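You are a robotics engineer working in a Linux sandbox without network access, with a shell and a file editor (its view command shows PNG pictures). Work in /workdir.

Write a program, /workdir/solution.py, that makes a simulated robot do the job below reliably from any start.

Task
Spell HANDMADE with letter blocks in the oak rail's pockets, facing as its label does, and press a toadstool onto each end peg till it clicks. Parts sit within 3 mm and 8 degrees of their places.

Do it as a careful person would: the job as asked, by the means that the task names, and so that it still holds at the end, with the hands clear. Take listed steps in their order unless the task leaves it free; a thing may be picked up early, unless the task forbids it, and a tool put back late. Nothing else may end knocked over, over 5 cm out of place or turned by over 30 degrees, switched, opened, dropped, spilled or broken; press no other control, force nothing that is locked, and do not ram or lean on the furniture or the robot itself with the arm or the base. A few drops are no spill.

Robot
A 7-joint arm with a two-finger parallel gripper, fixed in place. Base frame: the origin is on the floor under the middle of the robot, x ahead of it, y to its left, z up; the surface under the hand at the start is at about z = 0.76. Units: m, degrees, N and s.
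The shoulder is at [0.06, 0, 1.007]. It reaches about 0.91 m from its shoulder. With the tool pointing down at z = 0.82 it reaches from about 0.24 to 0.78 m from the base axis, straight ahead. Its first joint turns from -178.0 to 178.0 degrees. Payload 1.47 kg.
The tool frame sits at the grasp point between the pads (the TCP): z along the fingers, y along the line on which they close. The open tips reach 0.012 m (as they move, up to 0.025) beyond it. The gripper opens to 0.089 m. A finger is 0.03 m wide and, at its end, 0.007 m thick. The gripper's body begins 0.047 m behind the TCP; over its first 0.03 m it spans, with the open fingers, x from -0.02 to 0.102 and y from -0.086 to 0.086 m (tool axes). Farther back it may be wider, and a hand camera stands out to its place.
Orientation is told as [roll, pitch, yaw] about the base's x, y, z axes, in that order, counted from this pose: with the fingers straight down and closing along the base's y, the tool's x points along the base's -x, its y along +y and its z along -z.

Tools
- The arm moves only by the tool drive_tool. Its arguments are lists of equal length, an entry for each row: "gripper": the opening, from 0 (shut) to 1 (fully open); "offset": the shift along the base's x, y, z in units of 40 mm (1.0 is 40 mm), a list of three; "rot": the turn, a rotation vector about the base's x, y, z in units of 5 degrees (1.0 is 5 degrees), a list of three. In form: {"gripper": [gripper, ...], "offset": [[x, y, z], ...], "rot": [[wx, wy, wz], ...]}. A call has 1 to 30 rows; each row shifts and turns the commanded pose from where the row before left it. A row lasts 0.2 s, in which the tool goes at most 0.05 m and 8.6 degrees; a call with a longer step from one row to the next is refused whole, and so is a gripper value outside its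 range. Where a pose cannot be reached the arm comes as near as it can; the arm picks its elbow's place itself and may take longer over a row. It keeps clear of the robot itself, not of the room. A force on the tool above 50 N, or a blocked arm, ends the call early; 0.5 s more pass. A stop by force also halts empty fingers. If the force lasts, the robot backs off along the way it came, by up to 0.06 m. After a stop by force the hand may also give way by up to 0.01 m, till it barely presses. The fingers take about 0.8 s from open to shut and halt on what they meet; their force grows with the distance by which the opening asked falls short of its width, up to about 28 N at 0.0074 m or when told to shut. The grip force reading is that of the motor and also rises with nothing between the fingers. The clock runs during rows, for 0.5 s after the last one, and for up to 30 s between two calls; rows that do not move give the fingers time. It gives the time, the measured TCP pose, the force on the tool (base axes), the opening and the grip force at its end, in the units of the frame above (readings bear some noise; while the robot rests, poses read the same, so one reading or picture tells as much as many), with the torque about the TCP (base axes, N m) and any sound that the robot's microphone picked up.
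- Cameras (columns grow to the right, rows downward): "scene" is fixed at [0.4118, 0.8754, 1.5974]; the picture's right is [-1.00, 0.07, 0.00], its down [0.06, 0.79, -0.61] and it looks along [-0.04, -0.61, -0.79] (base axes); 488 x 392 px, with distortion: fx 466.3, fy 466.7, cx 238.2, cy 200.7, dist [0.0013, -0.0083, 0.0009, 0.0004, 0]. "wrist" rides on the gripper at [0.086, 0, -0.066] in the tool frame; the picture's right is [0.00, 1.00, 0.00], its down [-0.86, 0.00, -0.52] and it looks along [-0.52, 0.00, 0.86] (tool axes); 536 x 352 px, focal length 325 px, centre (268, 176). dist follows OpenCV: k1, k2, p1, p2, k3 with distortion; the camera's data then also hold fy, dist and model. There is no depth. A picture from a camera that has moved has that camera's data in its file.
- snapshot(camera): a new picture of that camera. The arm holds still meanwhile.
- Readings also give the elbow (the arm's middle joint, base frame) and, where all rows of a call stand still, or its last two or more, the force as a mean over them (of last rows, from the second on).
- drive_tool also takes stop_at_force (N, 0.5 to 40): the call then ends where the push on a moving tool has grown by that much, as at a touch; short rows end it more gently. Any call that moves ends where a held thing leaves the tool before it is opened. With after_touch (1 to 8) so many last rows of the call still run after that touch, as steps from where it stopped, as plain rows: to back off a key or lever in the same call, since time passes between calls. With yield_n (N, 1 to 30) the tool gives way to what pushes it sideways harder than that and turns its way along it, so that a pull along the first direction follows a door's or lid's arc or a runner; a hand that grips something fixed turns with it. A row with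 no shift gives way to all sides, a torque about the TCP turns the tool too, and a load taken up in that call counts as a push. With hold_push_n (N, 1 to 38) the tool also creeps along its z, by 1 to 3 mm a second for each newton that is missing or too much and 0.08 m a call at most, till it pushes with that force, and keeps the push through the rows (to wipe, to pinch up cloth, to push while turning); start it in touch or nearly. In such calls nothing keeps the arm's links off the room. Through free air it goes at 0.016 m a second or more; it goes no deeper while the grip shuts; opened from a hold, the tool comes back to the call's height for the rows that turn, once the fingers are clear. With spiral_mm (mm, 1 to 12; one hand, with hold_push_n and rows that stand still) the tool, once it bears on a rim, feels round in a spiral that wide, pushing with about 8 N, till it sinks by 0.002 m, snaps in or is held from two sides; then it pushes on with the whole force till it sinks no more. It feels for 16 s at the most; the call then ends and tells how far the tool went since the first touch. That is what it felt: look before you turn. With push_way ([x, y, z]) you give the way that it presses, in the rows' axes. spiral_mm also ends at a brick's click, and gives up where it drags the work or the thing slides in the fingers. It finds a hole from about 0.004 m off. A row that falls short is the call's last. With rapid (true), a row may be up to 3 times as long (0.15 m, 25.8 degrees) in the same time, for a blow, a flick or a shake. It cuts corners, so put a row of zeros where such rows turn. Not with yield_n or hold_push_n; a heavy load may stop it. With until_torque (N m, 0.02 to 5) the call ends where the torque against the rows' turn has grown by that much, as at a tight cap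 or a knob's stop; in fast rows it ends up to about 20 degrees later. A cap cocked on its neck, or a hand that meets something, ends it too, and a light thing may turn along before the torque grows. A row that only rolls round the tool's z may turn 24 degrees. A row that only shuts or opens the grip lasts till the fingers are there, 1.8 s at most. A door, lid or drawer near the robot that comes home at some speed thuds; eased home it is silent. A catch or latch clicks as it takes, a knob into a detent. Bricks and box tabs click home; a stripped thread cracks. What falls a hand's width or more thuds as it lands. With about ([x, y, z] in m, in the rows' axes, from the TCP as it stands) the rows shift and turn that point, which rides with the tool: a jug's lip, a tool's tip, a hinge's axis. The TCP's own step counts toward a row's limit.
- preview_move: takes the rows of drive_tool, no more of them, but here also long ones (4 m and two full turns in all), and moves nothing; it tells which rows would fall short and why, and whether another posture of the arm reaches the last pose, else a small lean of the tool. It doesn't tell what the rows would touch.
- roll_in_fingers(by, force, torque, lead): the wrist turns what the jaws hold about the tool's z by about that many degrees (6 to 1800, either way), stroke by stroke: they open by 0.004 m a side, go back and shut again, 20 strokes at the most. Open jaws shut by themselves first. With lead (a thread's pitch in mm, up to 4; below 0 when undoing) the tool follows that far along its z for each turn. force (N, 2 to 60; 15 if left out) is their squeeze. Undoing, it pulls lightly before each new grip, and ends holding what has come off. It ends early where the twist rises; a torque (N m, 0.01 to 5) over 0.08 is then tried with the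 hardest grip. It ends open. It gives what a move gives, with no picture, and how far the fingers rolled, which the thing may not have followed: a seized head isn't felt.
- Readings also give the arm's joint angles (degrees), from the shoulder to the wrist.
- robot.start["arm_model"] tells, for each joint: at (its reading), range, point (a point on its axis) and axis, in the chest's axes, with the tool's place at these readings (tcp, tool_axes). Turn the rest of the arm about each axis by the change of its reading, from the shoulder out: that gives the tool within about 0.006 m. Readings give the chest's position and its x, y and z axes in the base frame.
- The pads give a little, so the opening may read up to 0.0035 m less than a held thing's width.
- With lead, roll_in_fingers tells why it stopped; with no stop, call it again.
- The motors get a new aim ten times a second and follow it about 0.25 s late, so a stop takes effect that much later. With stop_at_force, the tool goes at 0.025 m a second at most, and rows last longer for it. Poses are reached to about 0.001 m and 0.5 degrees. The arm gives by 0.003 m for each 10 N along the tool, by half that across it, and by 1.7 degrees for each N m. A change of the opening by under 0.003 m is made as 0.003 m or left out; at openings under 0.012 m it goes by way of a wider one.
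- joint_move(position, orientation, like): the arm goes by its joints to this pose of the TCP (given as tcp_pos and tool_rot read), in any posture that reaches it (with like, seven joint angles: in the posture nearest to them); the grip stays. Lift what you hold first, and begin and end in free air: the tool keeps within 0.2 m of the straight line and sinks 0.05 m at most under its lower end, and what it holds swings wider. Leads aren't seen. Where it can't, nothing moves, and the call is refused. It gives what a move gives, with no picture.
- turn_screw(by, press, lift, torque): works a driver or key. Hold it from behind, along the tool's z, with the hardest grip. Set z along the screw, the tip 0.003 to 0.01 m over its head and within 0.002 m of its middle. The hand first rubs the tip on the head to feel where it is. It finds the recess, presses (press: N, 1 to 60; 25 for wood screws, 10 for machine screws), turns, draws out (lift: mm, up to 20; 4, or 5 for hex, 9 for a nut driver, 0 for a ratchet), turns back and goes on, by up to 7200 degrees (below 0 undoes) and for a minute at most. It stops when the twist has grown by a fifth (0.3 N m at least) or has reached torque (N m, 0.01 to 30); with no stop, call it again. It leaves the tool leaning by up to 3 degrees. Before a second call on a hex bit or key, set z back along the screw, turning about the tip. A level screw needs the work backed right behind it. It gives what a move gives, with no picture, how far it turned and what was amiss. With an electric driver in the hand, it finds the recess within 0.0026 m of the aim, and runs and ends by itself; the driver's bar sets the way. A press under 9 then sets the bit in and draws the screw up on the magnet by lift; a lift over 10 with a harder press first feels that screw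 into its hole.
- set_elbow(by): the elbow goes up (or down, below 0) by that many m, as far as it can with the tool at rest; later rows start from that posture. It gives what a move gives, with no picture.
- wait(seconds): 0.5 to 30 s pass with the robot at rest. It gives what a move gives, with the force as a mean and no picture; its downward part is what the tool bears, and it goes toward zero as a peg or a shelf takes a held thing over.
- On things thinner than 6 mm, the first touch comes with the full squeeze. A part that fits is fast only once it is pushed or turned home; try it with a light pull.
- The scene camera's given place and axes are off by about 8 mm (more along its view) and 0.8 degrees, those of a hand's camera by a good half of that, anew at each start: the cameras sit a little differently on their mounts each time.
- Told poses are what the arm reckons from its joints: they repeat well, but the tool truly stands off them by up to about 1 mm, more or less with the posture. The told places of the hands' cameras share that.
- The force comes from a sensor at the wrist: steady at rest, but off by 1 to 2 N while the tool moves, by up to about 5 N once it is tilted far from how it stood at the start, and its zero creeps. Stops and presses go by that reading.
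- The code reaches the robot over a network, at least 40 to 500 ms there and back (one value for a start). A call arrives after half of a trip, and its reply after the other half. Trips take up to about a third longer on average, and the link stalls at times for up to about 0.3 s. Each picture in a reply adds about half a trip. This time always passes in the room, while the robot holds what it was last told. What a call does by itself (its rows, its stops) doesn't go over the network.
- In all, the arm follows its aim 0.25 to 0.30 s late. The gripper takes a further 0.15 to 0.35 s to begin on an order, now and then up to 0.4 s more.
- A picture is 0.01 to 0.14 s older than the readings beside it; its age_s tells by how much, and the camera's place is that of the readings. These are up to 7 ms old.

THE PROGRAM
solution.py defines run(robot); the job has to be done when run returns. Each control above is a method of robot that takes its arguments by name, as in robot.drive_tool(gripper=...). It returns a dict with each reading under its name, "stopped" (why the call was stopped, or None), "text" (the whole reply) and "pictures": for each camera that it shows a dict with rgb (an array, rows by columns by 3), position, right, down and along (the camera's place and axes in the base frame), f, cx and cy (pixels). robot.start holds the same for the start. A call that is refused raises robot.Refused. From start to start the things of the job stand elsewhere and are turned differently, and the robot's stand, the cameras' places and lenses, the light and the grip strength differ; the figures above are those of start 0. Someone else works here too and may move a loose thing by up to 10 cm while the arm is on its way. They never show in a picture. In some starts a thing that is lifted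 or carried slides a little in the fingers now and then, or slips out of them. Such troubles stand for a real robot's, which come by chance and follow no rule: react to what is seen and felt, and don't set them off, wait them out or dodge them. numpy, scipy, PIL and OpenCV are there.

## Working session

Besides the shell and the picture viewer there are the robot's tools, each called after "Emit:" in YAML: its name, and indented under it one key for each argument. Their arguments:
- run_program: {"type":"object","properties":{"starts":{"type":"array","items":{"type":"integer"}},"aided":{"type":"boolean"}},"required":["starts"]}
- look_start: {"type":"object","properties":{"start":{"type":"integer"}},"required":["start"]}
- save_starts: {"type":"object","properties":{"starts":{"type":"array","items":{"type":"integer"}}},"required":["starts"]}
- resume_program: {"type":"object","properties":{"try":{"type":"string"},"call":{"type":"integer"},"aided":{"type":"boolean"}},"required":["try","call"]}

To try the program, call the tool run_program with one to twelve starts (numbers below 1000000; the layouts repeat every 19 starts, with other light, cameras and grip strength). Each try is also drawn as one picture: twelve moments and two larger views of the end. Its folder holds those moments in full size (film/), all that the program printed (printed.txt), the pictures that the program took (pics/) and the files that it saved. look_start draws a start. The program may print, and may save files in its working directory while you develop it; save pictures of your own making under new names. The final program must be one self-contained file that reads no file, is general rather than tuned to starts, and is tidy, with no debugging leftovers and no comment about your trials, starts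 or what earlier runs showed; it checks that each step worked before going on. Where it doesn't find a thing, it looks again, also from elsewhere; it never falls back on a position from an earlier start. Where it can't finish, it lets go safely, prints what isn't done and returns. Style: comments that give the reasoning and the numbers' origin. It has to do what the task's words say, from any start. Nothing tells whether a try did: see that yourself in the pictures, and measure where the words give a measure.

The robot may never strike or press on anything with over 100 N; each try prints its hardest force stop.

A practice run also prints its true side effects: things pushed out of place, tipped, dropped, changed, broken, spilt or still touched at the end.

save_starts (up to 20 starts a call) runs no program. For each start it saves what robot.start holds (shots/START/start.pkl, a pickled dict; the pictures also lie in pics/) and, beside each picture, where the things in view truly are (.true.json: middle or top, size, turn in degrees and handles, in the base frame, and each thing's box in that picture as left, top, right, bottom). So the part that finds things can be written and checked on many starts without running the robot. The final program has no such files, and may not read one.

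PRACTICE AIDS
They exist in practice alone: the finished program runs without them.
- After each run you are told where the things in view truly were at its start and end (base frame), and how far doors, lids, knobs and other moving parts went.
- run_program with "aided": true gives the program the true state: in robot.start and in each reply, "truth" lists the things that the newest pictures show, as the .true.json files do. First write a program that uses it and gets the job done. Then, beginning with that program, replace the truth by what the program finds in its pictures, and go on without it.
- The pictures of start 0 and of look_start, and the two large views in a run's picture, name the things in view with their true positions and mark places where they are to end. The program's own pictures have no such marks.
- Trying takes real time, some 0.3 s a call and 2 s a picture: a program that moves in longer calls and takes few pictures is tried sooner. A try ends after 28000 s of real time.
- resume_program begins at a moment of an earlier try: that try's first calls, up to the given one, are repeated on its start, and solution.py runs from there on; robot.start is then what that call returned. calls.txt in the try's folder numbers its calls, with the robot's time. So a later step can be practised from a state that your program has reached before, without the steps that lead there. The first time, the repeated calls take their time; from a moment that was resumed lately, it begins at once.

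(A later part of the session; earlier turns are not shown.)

View /workdir/v/a.png

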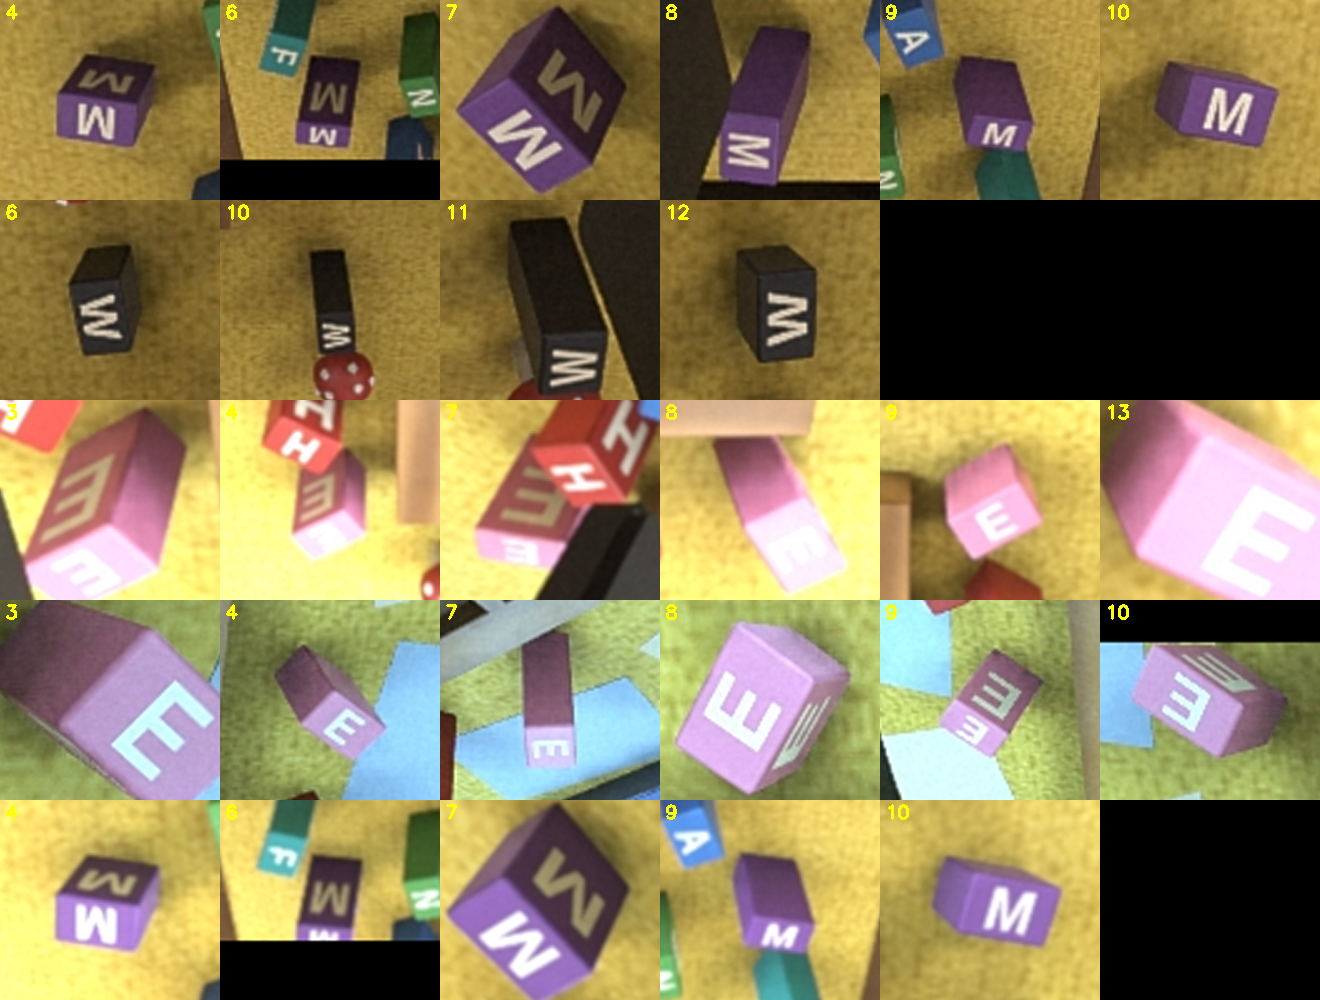

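```bash
cd /workdir && ls && cat build.sh && cat src/a3_paints.py && cat src/e_parts.py
```

```text
build.sh
chk.py
clean.py
dev_tail.py
e.py
edit.py
exp2.py
exp3.py
exp_survey.py
explib.py
fault_drop.py
fault_mix.py
geo.py
good_010.py
held_cands.pkl
lg.py
lib.py
montage.py
mp.py
p1.py
p2.py
p3.py
p4.py
pics
runs
shots
show.py
solution.py
src
src_015
src_018
src_019
start0
t1.py
t10.py
t11.py
t12.py
t13.py
t14.py
t15.py
t16.py
t17.py
t18.py
t19.py
t2.py
t20.py
t21.py
t22.py
t23.py
t24.py
t25.py
t26.py
t27.py
t28.py
t29.py
t3.py
t30.py
t31.py
t32.py
t33.py
t34.py
t35.py
t36.py
t37.py
t38.py
t39.py
t4.py
t40.py
t41.py
t42.py
t43.py
t5.py
t6.py
t7.py
t8.py
t9.py
v
#!/bin/bash
cd /workdir
cat src/a_head.py src/a2_models.py src/a3_paints.py src/b_arm.py src/c_view.py src/d_rail.py src/e_parts.py src/f_scene.py src/g_plan.py src/h_job.py > clean.py
if [ "$1" = clean ]; then cp clean.py solution.py; else cat clean.py dev_tail.py > solution.py; fi
python3 -c "
import ast;ast.parse(open('solution.py').read())"; wc -l clean.py
# Paints as (hue from, to, softness), (saturation for 0, for 1), (value for 0, for 1). The spans reach
# from the lit top faces to the side faces, which the cloth tints yellow. Paint only proposes a block:
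# its letter has to be read too. F and W aren't in the word, but they stand in the hand's way.
PAINTS = {
    "H": ((-2, 17, 6), (0.45, 0.58), (0.06, 0.12)),
    "A": ((195, 230, 15), (0.15, 0.28), (0.05, 0.10)),
    "N": ((72, 130, 12), (0.2, 0.3), (0.05, 0.10)),
    "D": ((21, 28, 3), (0.56, 0.66), (0.10, 0.18)),
    "M": ((262, 325, 20), (0.18, 0.28), (0.05, 0.10)),
    "E": ((-35, 7, 8), (0.10, 0.2), (0.15, 0.25)),
    "F": ((150, 186, 10), (0.2, 0.32), (0.05, 0.10)),
    "W": ((0, 360, 1), (0.8, 0.7), (0.36, 0.26)),
    TOADSTOOL: ((-4, 14, 6), (0.35, 0.48), (0.08, 0.15)),
    "stem": ((20, 60, 15), (0.56, 0.46), (0.15, 0.25)),
    "wood": ((20, 36, 5), (0.12, 0.25), (0.05, 0.12)),
    "cloth": ((42, 62, 3), (0.40, 0.50), (0.1, 0.2)),
}
# Overexposure cuts off the red of the two lightest paints, and it turns black to grey.
OVEREXPOSED = {
    "D": ((21, 39, 3), (0.40, 0.52), (0.94, 0.98)),
    "E": ((-55, 7, 8), (0.05, 0.12), (0.94, 0.98)),
    "W": ((0, 360, 1), (0.45, 0.35), (0.50, 0.42)),
}

# Middle lines of the letters' strokes in mm, as printed 15 mm tall on a block's top.
STROKES = {
    "H": [[(-4.7, -8), (-4.7, 8)], [(4.7, -8), (4.7, 8)], [(-4.7, 0.3), (4.7, 0.3)]],
    "A": [[(-5.9, -8), (-0.3, 7.5), (0.3, 7.5), (5.9, -8)], [(-3.5, -2.7), (3.5, -2.7)]],
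    "N": [[(-4.8, -8), (-4.8, 7.5), (-4.2, 7.5), (4.2, -7.5), (4.8, -7.5), (4.8, 8)]],
    "D": [[(-4.6, -6.3), (-4.6, 6.3), (0.5, 6.3), (3.8, 4.8), (5.4, 1.5), (5.4, -1.5), (3.8, -4.8), (0.5, -6.3),
           (-4.6, -6.3)]],
    "M": [[(-6.2, -8), (-6.2, 7.5), (-4.8, 7.5), (0, -7), (4.8, 7.5), (6.2, 7.5), (6.2, -8)]],
    "E": [[(4.6, 6.3), (-4.2, 6.3), (-4.2, -6.3), (4.8, -6.3)], [(-4.2, 0.2), (4.0, 0.2)]],
    "F": [[(4.2, 6.3), (-3.9, 6.3), (-3.9, -8)], [(-3.9, -0.3), (3.8, -0.3)]],
    "W": [[(-8.6, 8), (-4.4, -7.5), (0, 7.2), (4.4, -7.5), (8.6, 8)]],
}
GLYPH_CELL, GLYPH_HALF = 0.00075, 12      # a letter's drawing has 25 x 25 cells


def draw_glyph(strokes):
    fine = 8 * 0.001 / GLYPH_CELL          # pixels per mm: drawn eight times finer, then shrunk
    side = (2 * GLYPH_HALF + 1) * 8
    canvas = np.zeros((side, side), np.uint8)
    lines = [np.round(np.array(line) * fine + side / 2).astype(np.int32) for line in strokes]
    cv2.polylines(canvas, lines, False, 255, int(2.8 * fine))
    canvas[abs(np.arange(side) - side / 2) > 7.5 * fine] = 0
    small = cv2.resize(canvas.astype(np.float32) / 255, None, fx=1 / 8, fy=1 / 8, interpolation=cv2.INTER_AREA)
    return cv2.GaussianBlur(small, (0, 0), 1.0)


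GLYPHS = {letter: draw_glyph(strokes) for letter, strokes in STROKES.items()}
# The lettered faces as (plane, size of the letter against the one on top).
FACES = ((pose(place=[0, 0, BLOCK[2] / 2]), 1.0), (pose(rot_x(90), [0, -BLOCK[1] / 2, 0.0045]), 1.57))
# A block's outline is the same after each of these turns; only its letters tell them apart.
FLIPS = [pose(axes) for axes in (np.eye(3), rot_z(180), rot_x(180), rot_y(180))]


# ---------------------------------------------------------------- seeing blocks and toadstools

ON_TABLE = freedom((6, 6, 0.3), (0.05, 0.05, 10))
TUMBLED = freedom((4, 4, 4), (8, 8, 8))
STEPS = np.array(list(itertools.product((0, -1, 1), repeat=3)))
GOOD_FIT = 0.6      # share of the edge points: a part bears out about 0.9, clutter of its colour under 0.55


def outline(view, hull):
    """Points 2.5 px apart along the silhouette of a convex body, with their outward normals."""
    pixels = view.project(hull)
    order = cv2.convexHull(pixels.astype(np.float32), returnPoints=False).ravel()
    order = np.r_[order, order[0]]
    along = np.r_[0, np.cumsum(np.linalg.norm(np.diff(pixels[order], axis=0), axis=1))]
    at = np.arange(0.01, along[-1], max(2.5, along[-1] / 150))
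    piece = np.searchsorted(along, at) - 1
    sides = np.diff(hull[order], axis=0)[piece]
    points = hull[order[piece]] + sides * ((at - along[piece]) / np.diff(along)[piece])[:, None]
    normals = unit(np.cross(sides, points - view.place))
    return points, normals * np.sign(((points - hull.mean(axis=0)) * normals).sum(axis=1))[:, None]


def creases(view, frame):
    """Points along those edges of a block where two faces meet that both look at the camera."""
    eye = apply(inverse(frame), view.place)
    facing = abs(eye) - BLOCK / 2 > 0.2 * norm(eye)
    points, normals = [np.zeros((0, 3))], [np.zeros((0, 3))]
    for axis in range(3):
        if facing[axis - 1] and facing[axis - 2]:
            line = np.tile(np.sign(eye) * (BLOCK / 2 - 0.00045), (8, 1))
            line[:, axis] = np.linspace(-0.35, 0.35, 8) * BLOCK[axis]
            points.append(apply(frame, line))
            normals.append(unit(np.cross(frame[:3, axis], points[-1] - view.place)))
    return np.concatenate(points), np.concatenate(normals)


def silhouette(view, hull):
    return cv2.convexHull(np.clip(view.project(hull), -2000, 2000).astype(np.float32))


def beside(view, hull, points, gap):
    """Which points are seen at least so many pixels outside a body's silhouette."""
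    shape = silhouette(view, hull)
    return np.array([cv2.pointPolygonTest(shape, tuple(map(float, p)), True) < -gap for p in view.project(points)])


def from_below(view, toadstool):
    return apply(inverse(toadstool), view.place)[2] < RIM_Z


def part_edges(view, kind, frame, reach, others=()):
    def seen(points, normals, paint):
        shown = view.shows(points, others, border=reach + 1)
        return Edges(view, points[shown], normals[shown], reach, inside=paint and view.paint(paint))

    if kind != TOADSTOOL:
        edges = [seen(*outline(view, apply(frame, BLOCK_HULL)), kind)]
        return edges + [seen(*creases(view, frame), None)] * (reach <= 4)
    # Seen from above its rim the cap hides some of the stem; from below it is the other way round.
    bodies = [(apply(frame, CAP_HULL), kind), (apply(frame, STEM_HULL), "stem")]
    (near, near_paint), (far, far_paint) = bodies[::-1] if from_below(view, frame) else bodies
    points, normals = outline(view, far)
    clear = beside(view, near, points, 3)
    return [seen(*outline(view, near), near_paint), seen(points[clear], normals[clear], far_paint)]


def fit_part(views, kind, frame, sigma, reaches=(4, 3, 2), others=(), axes=np.eye(3)):
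    """The part's pose by its edges, and the share and number of edge points that agree."""
    def measure(guess, reach):
        return [e for view in views for e in part_edges(view, kind, guess, reach, others)]

    fitted, edges = fit(frame, measure, sigma, reaches, axes)
    if kind == TOADSTOOL:
        # It is round, so a turn about its own axis means nothing.
        fitted = pose(levelling(frame[:3, 2], fitted[:3, 2]) @ frame[:3, :3], fitted[:3, 3])
    return (fitted, *support(edges))


def glyph_match(view, kind, plane, scale, slack):
    """How well the letter is found on a plane within some cells of its middle, and where."""
    cell = GLYPH_CELL * scale
    patch = view.flatten(view.ink, plane, [(GLYPH_HALF + slack) * cell] * 2, cell)
    glyph = GLYPHS[kind]
    _, match, _, at = cv2.minMaxLoc(cv2.matchTemplate(patch, glyph, cv2.TM_CCOEFF_NORMED))
    # Grain on a blank face may look like anything, but it is faint: ink is at least 0.12 lighter.
    contrast = match * patch[at[1]:at[1] + len(glyph), at[0]:at[0] + len(glyph)].std() / glyph.std()
    return match * ramp(contrast, 0.03, 0.12), (np.array(at) - slack) * cell


def on_letter(view, kind, frame):
    """A block's pose shifted along a lettered face, by up to 12 mm, till the letter is where it is seen."""
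    for face, scale in FACES if kind != TOADSTOOL else ():
        plane = frame @ face
        if unit(view.place - plane[:3, 3]) @ plane[:3, 2] > 0.3:
            match, shift = glyph_match(view, kind, plane, scale, 16)
            if match > 0.65:
                yield shifted(frame, plane[:3, :2] @ shift)


def read_letters(view, kind, frame, others=()):
    """For each flip and lettered face: the weighted match of the letter there, and the weight."""
    readings = np.zeros((len(FLIPS), len(FACES), 2))
    for (i, flip), (j, (face, scale)) in itertools.product(enumerate(FLIPS), enumerate(FACES)):
        plane = frame @ flip @ face
        sight = view.place - plane[:3, 3]
        # A letter that is squeezed to under 6 px can't be read; from 12 px on it is plain.
        weight = ramp(0.015 * scale * view.focal * (sight @ plane[:3, 2]) / (sight @ sight), 6, 12)
        spots = np.array(list(itertools.product((-1, 0, 1), (-1, 0, 1), (0,)))) * 0.008 * scale
        if weight > 0 and view.shows(apply(plane, spots), others).all():
            readings[i, j] = weight * glyph_match(view, kind, plane, scale, 2)[0], weight
    return readings


def letter_evidence(readings):
    """For each flip: above 0 where letters are seen as they should be, below 0 where a face is blank."""
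    match, weight = readings[..., 0], readings[..., 1]
    return ((match - 0.45 * weight) / np.maximum(weight, 1)).sum(axis=1)


def skin_in_view(view, kind, frames):
    """For one pose or many: the points of the painted surface, and how many pixels each takes up."""
    points, normals = SKINS[kind]
    axes = np.swapaxes(frames[..., :3, :3], -1, -2)
    points = points @ axes + frames[..., None, :3, 3]
    sight = view.place - points
    depth = np.maximum(-sight @ view.frame[:3, 2], 0.03)
    return points, np.maximum((normals @ axes * sight).sum(axis=-1), 0) * view.focal ** 2 / depth ** 3


def cover(view, kind, frame, others=(), paint=None):
    """The share of a part that is in open view, and the share of that which shows its paint, or another."""
    points, areas = skin_in_view(view, kind, frame)
    if kind == TOADSTOOL and from_below(view, frame):
        areas = areas * beside(view, apply(frame, STEM_HULL), points, 0)
    shown = areas * view.shows(points, others)
    painted = shown * view.sample(view.paint(paint or kind), view.project(points))
    return shown.sum() / max(areas.sum(), 1e-9), painted.sum() / max(shown.sum(), 1e-9)


class Covering:
    """Scores many poses at once by how much paint, and how little else, their silhouettes take in."""

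    def __init__(self, views, kind, others=()):
        self.layers = []
        for view in views:
            # Closing the mask makes letters and dots a part of the painted body.
            paint = cv2.morphologyEx(view.paint(kind), cv2.MORPH_CLOSE, np.ones((9, 9)))
            free = view.uncovered(others, margin=0)
            free[[0, -1]] = free[:, [0, -1]] = 0
            self.layers.append((view, kind, (2 * paint - 1) * free))
            if kind == TOADSTOOL:
                self.layers.append((view, "stem", (2 * view.paint("stem") - 1) * free * (1 - paint)))

    def best(self, frames, count):
        frames, score = np.array(frames), 0
        for view, body, gain in self.layers:
            points, areas = skin_in_view(view, body, frames)
            score = score + (areas * view.sample(gain, view.project(points))).sum(axis=1)
        return frames[np.argsort(-score)[:count]]

    def climb(self, frame):
        """The best pose near by, found in ever smaller steps."""
        for size in (1, 1, 1, 0.5, 0.5, 0.5, 0.25, 0.25):
            for scale in (freedom((4, 4, 4), (0, 0, 0)), freedom((0, 0, 0), (10, 10, 10))):
                frame = self.best([moved(frame, size * scale * np.tile(step, 2), np.eye(3)) for step in STEPS], 1)[0]
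        return frame


def dotted(view, frame):
    """Whether a red cap bears white dots, which tells it from spools, pens and the red block."""
    shape = silhouette(view, apply(frame, CAP_HULL * 0.92))
    inside = np.zeros(view.size[::-1], np.uint8)
    cv2.fillConvexPoly(inside, np.round(shape).astype(np.int32), 1)
    if not inside.any():
        return False
    white = (view.ink > np.median(view.ink[inside > 0]) + 0.3) & (inside > 0)
    sizes = cv2.connectedComponentsWithStats(white.astype(np.uint8))[2][1:, cv2.CC_STAT_AREA] / inside.sum()
    return ((sizes > 0.003) & (sizes < 0.08)).sum() >= 2 and white.sum() < 0.3 * inside.sum()


def peaks(image, least, spacing):
    tops = (image == cv2.dilate(image, np.ones((spacing, spacing)))) & (image > least)
    rows, columns = np.nonzero(tops)
    return np.column_stack([columns, rows])[np.argsort(-image[rows, columns])]


def standing_guesses(view, kind, table, others):
    """Places where a part of this kind may stand upright on the table."""
    height = TOADSTOOL_HEIGHT if kind == TOADSTOOL else BLOCK[2]
    level = table + (0.7 * height if kind == TOADSTOOL else height)
    plane, span, cell = pose(place=view.on_level(view.size / 2, level)), np.array([0.4, 0.4]), 0.002
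    free = view.uncovered(others)
    paint = view.flatten(view.paint(kind) * free, plane, span, cell)
    if kind == TOADSTOOL:
        score = cv2.GaussianBlur(paint, (0, 0), 5) - 0.6 * cv2.GaussianBlur(paint, (0, 0), 12)
        spots = peaks(score, 0.25, 9)
    else:
        ink = view.flatten(view.ink, plane, span, cell)
        blot = cv2.GaussianBlur(ink, (0, 0), 2.2) - cv2.GaussianBlur(ink, (0, 0), 4.5)
        unexplained = view.flatten(free, plane, span, cell) > 0.5
        spots = peaks(blot * (cv2.GaussianBlur(paint, (0, 0), 7) > 0.15) * unexplained, 0.015, 7)
    for spot in spots[:12]:
        place = apply(plane, [*(spot * cell - span), 0])
        if kind == TOADSTOOL:
            yield pose(place=[*place[:2], table + height / 2])
            continue
        tries = [(*glyph_match(view, kind, pose(rot_z(yaw), place), 1.0, 7), yaw) for yaw in range(0, 360, 10)]
        match, shift, yaw = max(tries, key=lambda t: t[0])
        if match > 0.62:
            yield pose(rot_z(yaw), place) @ pose(place=[*shift, -height / 2])


def standing_parts(view, table, others):
    """The upright parts in a picture, other than those in the given boxes, as (kind, frame)."""
    found = []
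    for kind in [*STROKES, TOADSTOOL]:
        plain = 0.57 if kind == TOADSTOOL else 0.42      # letters take up more of the paint than dots do
        for guess in standing_guesses(view, kind, table, others):
            frame, share, count = fit_part([view], kind, guess, ON_TABLE, (5, 4, 3, 2), others)
            _, painted = cover(view, kind, frame, others)
            if kind == TOADSTOOL:
                marked = 0.4 if dotted(view, frame) else -1
            else:
                marked = letter_evidence(read_letters(view, kind, frame, others))[:2].max()
            # A letter that is too small to read has to be made up for by a very true outline.
            if marked >= 0 and share > (GOOD_FIT if marked > 0.2 else 0.82) and count > 25 and painted > plain:
                found.append((marked + share + painted, kind, frame))
    kept = []
    for _, kind, frame in sorted(found, key=lambda f: -f[0]):
        if all(norm((frame - other)[:2, 3]) > 0.02 for _, other in kept):
            kept.append((kind, frame))
    return kept


def paint_patches(view, kind, table, others):
    """Middles of the patches of a paint that are about as large as a part and that no known part explains."""
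    paint = cv2.morphologyEx(view.paint(kind), cv2.MORPH_CLOSE, np.ones((5, 5))) * view.uncovered(others)
    mask = cv2.morphologyEx((paint > 0.6).astype(np.uint8), cv2.MORPH_OPEN, np.ones((5, 5)))
    _, _, stats, middles = cv2.connectedComponentsWithStats(mask)
    for pixels, middle in zip(stats[1:, cv2.CC_STAT_AREA], middles[1:]):
        place = view.on_level(middle, table + 0.02)
        depth = (place - view.place) @ view.frame[:3, 2]
        # A block shows 750 to 2200 square mm; less if it is partly hidden, more if it lies on the rail.
        if 0.0003 < pixels * (depth / view.focal) ** 2 < 0.004 and depth < 0.5:
            yield place


def crossing(views, places):
    """The point nearest to the lines from each camera through its place."""
    across = [np.eye(3) - np.outer(*[unit(place - view.place)] * 2) for view, place in zip(views, places)]
    pull = 0.02 * np.eye(3)      # keeps the answer near the places where the lines are all but parallel
    return np.linalg.solve(sum(across) + pull, sum(a @ p for a, p in zip(across, places)) + pull @ places[0])


def any_pose(views, kind, middle, others, rail):
    """The pose of a part that may lie or lean in any way, with the share of its edges that agree."""
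    if kind == TOADSTOOL:
        turns = [rot_z(a) @ rot_x(b) for b in range(0, 181, 18) for a in range(0, 360, 15)]
        starts = [pose(axes, middle - axes[:, 2] * DOME_Z) for axes in turns]
    else:
        turns = itertools.product(range(0, 360, 15), range(0, 91, 15), range(0, 180, 15))
        starts = [pose(rot_z(a) @ rot_x(b) @ rot_z(c), middle) for a, b, c in turns if b or not c]
    covering, tried = Covering(views, kind, others), []
    for start in covering.best(starts, 150):
        if len(tried) < 8 and all(abs(np.diag(start[:3, :3].T @ other[:3, :3])).min() < 0.9 for other in tried):
            tried.append(start)
    # It may also have come down in a pocket or on a peg, where the rail hides some of it.
    seats = [rail @ seat for _, seat in SLOTS if norm((rail @ seat)[:3, 3] - middle) < 0.045]
    fits = [fit_part(views, kind, guess, TUMBLED, (7, 5, 4, 3, 2), others + [rail_box(rail)])
            for guess in [*map(covering.climb, tried), *seats]]
    return max(fits, key=lambda f: f[1] * f[2])[:2]


def levelled(axes):
    """The axes turned so that the one nearest to the vertical is vertical."""
    k = abs(axes[2]).argmax()
    return levelling(axes[:, k] * np.sign(axes[2, k]), UP) @ axes


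def resting(kind, axes, spot, table):
    """The pose of a part that is turned like this and rests on the table."""
    return pose(axes, [*spot[:2], table - (hull_points(kind) @ axes[2]).min()])
```

```bash
cd /workdir && cat src/c_view.py && cat t41.py t42.py t43.py lib.py
```

```text
# ---------------------------------------------------------------- pictures

CLOTH = np.array([1.165, 1.0, 0.47])   # the cloth's colour over its green; serves as white balance


def ramp(values, zero, one):
    return np.clip((values - zero) / (one - zero), 0, 1)


def box_distance(points, solid):
    """Signed distance of points from a box, negative inside."""
    frame, half = solid
    gap = np.abs((points - frame[:3, 3]) @ frame[:3, :3]) - half
    return np.linalg.norm(np.maximum(gap, 0), axis=-1) + np.minimum(gap.max(axis=-1), 0)


def balanced(rgb):
    """The picture without its colour cast.

    A cast can turn the cloth from hue 46 to orange or to lime, so it is first sought widely.
    It is then measured again without the greens and without what is overexposed."""
    gains, value = np.ones(3, np.float32), rgb.max(axis=2)
    for greenest, brightest in ((110, np.inf), (64, 0.97)):
        hue, saturation, _ = cv2.split(cv2.cvtColor(rgb * gains, cv2.COLOR_RGB2HSV))
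        cloth = (hue > 36) & (hue < greenest) & (saturation > 0.35) & (value > 0.25) & (value < brightest)
        if cloth.sum() > 2000:
            seen = np.median(rgb[cloth], axis=0)
            gains = np.float32(CLOTH * seen[1] / seen)
    return rgb * gains


class View:
    """One picture with its camera's pose, and the fingers that stand in it."""

    def __init__(self, picture, mount=np.eye(4), fingers=()):
        u, _, vt = np.linalg.svd(np.array([picture[key] for key in ("right", "down", "along")]).T)
        self.told = pose(u @ vt, picture["position"])
        self.frame = self.told @ mount
        self.fingers = list(fingers)
        self.focal = picture["f"]
        self.matrix = np.array([[self.focal, 0, picture["cx"]],
                                [0, picture.get("fy", self.focal), picture["cy"]], [0, 0, 1]])
        rgb = np.asarray(picture["rgb"], np.float32) / 255
        if picture.get("dist") is not None:
            rgb = cv2.undistort(rgb, self.matrix, np.asarray(picture["dist"], float))
        self.size = np.array(rgb.shape[1::-1])
        # The lens blurs in linear light, so only there does an edge's steepest point stay put.
        self.light = cv2.GaussianBlur(rgb ** 2.2, (0, 0), 0.7)
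        smooth = cv2.GaussianBlur(rgb, (0, 0), 0.6)
        self.rgb = balanced(smooth)
        # The value is that before balancing, so that 1 means overexposed.
        self.hsv = np.dstack([cv2.cvtColor(self.rgb, cv2.COLOR_RGB2HSV)[..., :2], smooth.max(axis=2)])
        # White ink on any of the paints stands out in the weakest colour channel.
        self.ink = np.log(self.rgb.min(axis=2) + 0.06)
        self.masks = {}

    @property
    def place(self):
        return self.frame[:3, 3]

    def project(self, points):
        rays = ((points - self.place) @ self.frame[:3, :3]) @ self.matrix.T
        return rays[..., :2] / np.maximum(rays[..., 2:], 1e-3)

    def rays(self, pixels):
        pixels = np.asarray(pixels, float)
        flat = np.concatenate([pixels, np.ones_like(pixels[..., :1])], axis=-1)
        return unit(flat @ np.linalg.inv(self.matrix).T @ self.frame[:3, :3].T)

    def on_level(self, pixels, height):
        rays = self.rays(pixels)
        return self.place + rays * (height - self.place[2]) / np.minimum(rays[..., 2:], -0.05)

    @staticmethod
    def sample(image, pixels):
        flat = np.clip(pixels, -10, 2000).astype(np.float32).reshape(-1, pixels.shape[-2], 2)
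        values = cv2.remap(image, flat, None, cv2.INTER_LINEAR, borderMode=cv2.BORDER_REPLICATE)
        return values.reshape(pixels.shape[:-1] + image.shape[2:])

    def shows(self, points, others=(), border=3.0, margin=0.0012):
        """Which points lie in the picture and are not hidden by a finger or one of the other boxes."""
        pixels = self.project(points)
        shown = ((pixels > border) & (pixels < self.size - 1 - border)).all(axis=-1)
        shown &= (points - self.place) @ self.frame[:3, 2] > 0.03
        for frame, half in self.fingers + list(others):
            start = (self.place - frame[:3, 3]) @ frame[:3, :3]
            way = (points - self.place) @ frame[:3, :3] + 1e-12
            low, high = (-half - margin - start) / way, (half + margin - start) / way
            enter, leave = np.minimum(low, high).max(axis=-1), np.maximum(low, high).min(axis=-1)
            shown &= ~((enter < leave) & (enter < 1) & (leave > 0))
        return shown

    def uncovered(self, others=(), margin=0.002):
        """The pixels that neither a finger nor one of the other boxes takes up."""
        mask = np.ones(self.size[::-1], np.float32)
        for frame, half in self.fingers + list(others):
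            corners = apply(frame, CORNERS * (half + margin))
            if ((corners - self.place) @ self.frame[:3, 2]).min() > 0.005:
                cv2.fillConvexPoly(mask, cv2.convexHull(self.project(corners).astype(np.int32)), 0)
        return mask

    def flatten(self, image, plane, span, cell):
        """The image laid onto the xy plane of a frame, over +-span; columns run along x, rows along y."""
        count = np.round(np.asarray(span) / cell).astype(int)
        local = inverse(self.frame) @ plane @ pose(place=[*(-count * cell), 0])
        warp = self.matrix @ np.column_stack([local[:3, 0] * cell, local[:3, 1] * cell, local[:3, 3]])
        return cv2.warpPerspective(image, warp, tuple(2 * count + 1), flags=cv2.INTER_LINEAR | cv2.WARP_INVERSE_MAP)

    def paint(self, name):
        """How much each pixel looks like one of the PAINTS, from 0 to 1."""
        def likeness(hues, saturations, values):
            (hue_from, hue_to, soft), (hue, saturation, value) = hues, cv2.split(self.hsv)
            off = abs((hue - (hue_from + hue_to) / 2 + 180) % 360 - 180) - (hue_to - hue_from) / 2
            return np.float32(ramp(off, soft, 0) * ramp(saturation, *saturations) * ramp(value, *values))

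        if name not in self.masks:
            self.masks[name] = np.max([likeness(*looks[name]) for looks in (PAINTS, OVEREXPOSED) if name in looks], 0)
        return self.masks[name]


class Edges:
    """Where a picture shows the edges of a model.

    Each model point comes with the outward normal of the plane through its edge and the
    camera. `offsets` is how many pixels further out the edge was seen, and `gradients` how
    many pixels the point goes outward per metre that it moves."""

    def __init__(self, view, points, normals, reach, inside=None, darker=None):
        self.points = points
        self.painted = inside is not None
        across = (normals @ view.frame[:3, :3])[:, :2]
        depth = (points - view.place) @ view.frame[:3, 2]
        self.gradients = normals * (view.focal / depth / np.linalg.norm(across, axis=1))[:, None]
        self.offsets, self.found = np.zeros(len(points)), np.zeros(len(points), bool)
        if not len(points):
            return
        steps = np.arange(-reach - 2, reach + 2.01, 0.5)
        pixels = view.project(points)[:, None] + steps[:, None] * unit(across)[:, None]
        colours = view.sample(view.rgb, pixels)
        change = colours[:, 5:-3] - colours[:, 3:-5]
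        strength = np.linalg.norm(change, axis=2)
        if darker is not None:
            strength[darker] *= change[darker].sum(axis=2) > 0
        appeal = np.sqrt(strength) * np.exp(-0.3 * (steps[4:-4] / reach) ** 2)
        if inside is not None:
            paint = view.sample(inside, pixels)
            appeal *= (0.2 + paint[:, :-8]) * (1.3 - paint[:, 8:])
        rows, best = np.arange(len(points)), appeal.argmax(axis=1)
        # Within a pixel of that choice, the steepest point in linear light is the edge.
        light = view.sample(view.light, pixels)
        level = np.sqrt(light[rows, best + 2] + light[rows, best + 6] + 0.01)
        slope = np.linalg.norm((light[:, 2:] - light[:, :-2]) / level[:, None], axis=2)
        near = best[:, None] + np.arange(1, 6)
        peak = near[rows, slope[rows[:, None], near].argmax(axis=1)]
        before, at, after = (slope[rows, peak + k] for k in (-1, 0, 1))
        bend = np.minimum(before - 2 * at + after, -1e-9)
        self.offsets = steps[peak + 1] + 0.5 * np.clip(0.5 * (before - after) / bend, -1, 1)
        self.found = (strength[rows, best] > 0.018) & (at >= before) & (at >= after)

    def by_motion(self, centre, axes):
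        """Pixels per shift (m) and turn (radians) of the model about a centre, in the given axes."""
        return np.hstack([self.gradients @ axes, np.cross(self.points - centre, self.gradients) @ axes])

    def agreeing(self, within=1.0):
        return self.found & (abs(self.offsets) < within)


def solve(rows, offsets, state, sigma, tolerance):
    """The step that best explains the offsets, with outliers weighed down and a prior on state + step.

    An edge point counts as good to 0.5 px: neighbours share their errors."""
    step = np.zeros(len(state))
    for scale in (3, 2, 1, 1):
        weights = 4 / (1 + ((offsets - rows @ step) / (scale * tolerance)) ** 2)
        scaled = rows * sigma
        normal = scaled.T @ (scaled * weights[:, None]) + np.eye(len(state))
        step = sigma * np.linalg.solve(normal, scaled.T @ (weights * offsets) - state / sigma)
    return step


def moved(frame, step, axes):
    return pose(turn(np.degrees(axes @ step[3:])) @ frame[:3, :3], frame[:3, 3] + axes @ step[:3])


def freedom(shifts, turns):
    """How far a fit may go from its first guess: millimetres and degrees."""
    return np.r_[np.array(shifts) / 1000, np.radians(turns)]


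def fit(frame, measure, sigma, reaches, axes=np.eye(3)):
    """Move a frame until its model's edges lie on those seen; also gives the edges of the result.

    Shade on eased edges makes a painted outline look up to a pixel too narrow or too wide all
    round. That is solved for as a seventh unknown, lest it be taken for a change of distance."""
    state = np.zeros(7)
    for reach in reaches:
        edges = measure(frame, reach)
        rows = np.concatenate([np.c_[e.by_motion(frame[:3, 3], axes), np.full(len(e.points), e.painted)][e.found]
                               for e in edges])
        offsets = np.concatenate([e.offsets[e.found] for e in edges]) - rows[:, 6] * state[6]
        step = solve(rows, offsets, state, np.r_[sigma, 0.3], max(0.4, reach / 5))
        frame, state = moved(frame, step[:6], axes), state + step
    edges = measure(frame, 2)
    for e in edges:
        e.offsets -= e.painted * np.clip(state[6], -0.6, 0.6)
    return frame, edges


def support(edges):
    """Share and number of the model's visible edge points that the pictures bear out."""
    agree = np.concatenate([e.agreeing() for e in edges])
    return agree.sum() / max(len(agree), 1), int(agree.sum())


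"""paint share of each kind in survey views, by run"""
from lib import *
import os
from multiprocessing import Pool
def one(run):
    P=load_pics(run); mount=P[14]['mount']; rail=P[14]['rail']; out=collections.defaultdict(list); top=collections.defaultdict(list)
    parts=[(k,f) for k,f,s,h in P[14]['parts'] if not h]
    for k,f,t in true_things(sum([p['truth'] or [] for p in P[2:13]],[])):
        if all(norm((f-g)[:2,3])>.015 for _,g in parts): parts.append((k,f))
    for p in P[2:13]:
        p['mount']=mount; v=view_of(p)
        for i,(k,f) in enumerate(parts):
            others=[rail_box(rail)]+[s for j,(k2,f2) in enumerate(parts) if j!=i for s in solids(k2,f2)]
            sh,pa=cover(v,k,f,others)
            if sh>.8:
                out[k].append(pa)
                pts=apply(f,[[x,y,.025] for x in (-.013,.013) for y in (-.007,0,.007)]) if k!=TOADSTOOL else apply(f,lathe([(.012,.018)],8))
                hsv=v.sample(v.hsv,v.project(pts)); hsv[:,0]=(hsv[:,0]+(k in 'HE' or k==TOADSTOOL)*180)%360-(k in 'HE' or k==TOADSTOOL)*180; top[k].append(np.median(hsv,axis=0))
    return run,out,top
runs=[r for r in sorted(os.listdir('runs')) if r.startswith(tuple(sys.argv[1:]))]
with Pool(2) as pool: R=pool.map(one,runs)
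K=[*STROKES,TOADSTOOL]; print(' '*13,*['%-9s'%k for k in K])
for run,out,top in R: print(run.ljust(13),*['%.2f/%.2f'%(min(out[k]),np.median(out[k])) if out[k] else '    -    ' for k in K])
for k in K: print(k[:4],*np.percentile(sum([t[k] for _,_,t in R],[]),[0,3,50,97,100],axis=0).T,PAINTS[k])
"""standing-part detection per kind in survey + hover views: found/expected, and false finds"""
from lib import *
import os
from multiprocessing import Pool
def one(run):
    P=load_pics(run); mount=P[14]['mount']; rail=P[14]['rail']; hit=collections.Counter(); n=collections.Counter(); false=[]
    parts=[(k,f) for k,f,s,h in P[14]['parts'] if not h]
    for k,f,t in true_things(sum([p['truth'] or [] for p in P[2:13]],[])):
        if all(norm((f-g)[:2,3])>.015 for _,g in parts): parts.append((k,f))
    fp=0
    for p in P[2:14]:
        p['mount']=mount; v=view_of(p); F=standing_parts(v,rail[2,3]-.04,[rail_box(rail)])
        for i,(k,f) in enumerate(parts):
            others=[rail_box(rail)]+[s for j,(k2,f2) in enumerate(parts) if j!=i for s in solids(k2,f2)]
            if cover(v,k,f,others)[0]>.8: n[k]+=1; hit[k]+=any(k2==k and norm((f-g)[:2,3])<.012 for k2,g in F)
        false+=[(k,np.round(g[:2,3],2)) for k,g in F if not any(k2==k and norm((f-g)[:2,3])<.02 for k2,f in parts)]
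        fp+=sum(len(list(paint_patches(v,k,.76,[s for k2,f2 in parts for s in solids(k2,f2)]))) for k in 'DE')
    return run,hit,n,false,fp
runs=[r for r in sorted(os.listdir('runs')) if r.startswith(tuple(sys.argv[1:]))]
with Pool(2) as pool: R=pool.map(one,runs)
K=[*STROKES,TOADSTOOL]; print(' '*13,*['%-5s'%k[:4] for k in K])
for run,hit,n,false,fp in R: print(run.ljust(13),*['%2d/%-2d'%(hit[k],n[k]) for k in K],fp,false)
print('all'.ljust(13),*['%.2f '%(sum(r[1][k] for r in R)/sum(r[2][k] for r in R)) for k in K])
from lib import *
from montage import montage
ims=[];labs=[]
for run,kind in (('030_start274','M'),('030_start274','W'),('030_start331','E'),('030_start114','E'),('030_start331','M')):
    P=load_pics(run); mount=P[14]['mount']; rail=P[14]['rail']
    f=[f for k,f,t in true_things(sum([p['truth'] or [] for p in P[2:13]],[])) if k==kind][0]
    c=0
    for n in range(2,14):
        P[n]['mount']=mount; v=view_of(P[n])
        if cover(v,kind,f,[rail_box(rail)])[0]<.8: continue
        G=[g for g in standing_guesses(v,kind,rail[2,3]-.04,[rail_box(rail)]) if norm((g-f)[:2,3])<.012]
        fr,share,count=fit_part([v],kind,G[0] if G else f,ON_TABLE,(5,4,3,2),[rail_box(rail)])
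        pts=apply(fr,[[x,y,.025] for x in (-.013,.013) for y in (-.007,0,.007)])
        print(run,kind,n,'guess',len(G),'share %.2f'%share,count,'painted %.2f asW %.2f asM %.2f'%tuple(cover(v,kind,fr,[],p)[1] for p in (kind,'W','M')),'match',np.round([glyph_match(v,kind,fr@F@FACES[0][0],1,2)[0] for F in FLIPS[:2]],2),'ev %.2f'%letter_evidence(read_letters(v,kind,fr))[:2].max(),np.median(v.sample(v.hsv,v.project(pts)),axis=0))
        if c<6: ims.append(overlay(v,[],v.project(f[:3,3]),2.5,(220,200))); labs.append(n); c+=1
    while c<6: ims.append(np.zeros((200,220,3),np.uint8)); labs.append(''); c+=1
montage(ims,'v/a.png',6,1.0,labs)
import glob,pickle,sys,time
for f in sorted(glob.glob('/workdir/src/*.py'),key=lambda f:(f.split('/')[-1].split('_')[0])): exec(compile(open(f).read(),f,'exec'))
np.set_printoptions(suppress=True,precision=2,linewidth=200)
cv2.setNumThreads(1)
NAMES={'red':'H','blue':'A','green':'N','orange':'D','purple':'M','pink':'E','teal':'F','black':'W','wooden':'toadstool'}
def true_things(tr):
    return [(NAMES[t['name'].split()[0]],pose(rot_z(t['yaw']),np.array(t['centre'])),t) for t in tr if 'letter' in t['name'] or 'toad' in t['name']]
def true_rail(tr):
    r=[t for t in tr if 'rail' in t['name']][0]; return pose(rot_z(r['yaw']),[*r['centre'][:2],0.8])
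def load_pics(run):
    return pickle.load(open('/workdir/runs/%s/pics.pkl'%run,'rb'))
def view_of(P):
    p=dict(P['pic']);p['rgb']=cv2.imdecode(p['rgb'],1)
    v=View(p,P['mount'],finger_boxes(P['width'],P['tool'])) if P['camera']=='wrist' else View(p)
    v.raw=p['rgb'][:,:,::-1].copy();return v
def overlay(v,edges,centre=None,z=1.0,size=None):
    size=size or tuple(int(a*z) for a in v.size)
    c=v.size/2 if centre is None else centre
    M=np.array([[z,0,size[0]/2-z*c[0]],[0,z,size[1]/2-z*c[1]]])
    im=cv2.warpAffine(v.raw,M,size,flags=cv2.INTER_CUBIC)
    for e in edges:
        if len(e.points):
            for q,a in zip(v.project(e.points),e.agreeing()): cv2.circle(im,tuple(np.round(M@[*q,1]).astype(int).tolist()),1,(0,255,0) if a else (0,0,255),-1)
    return im
```

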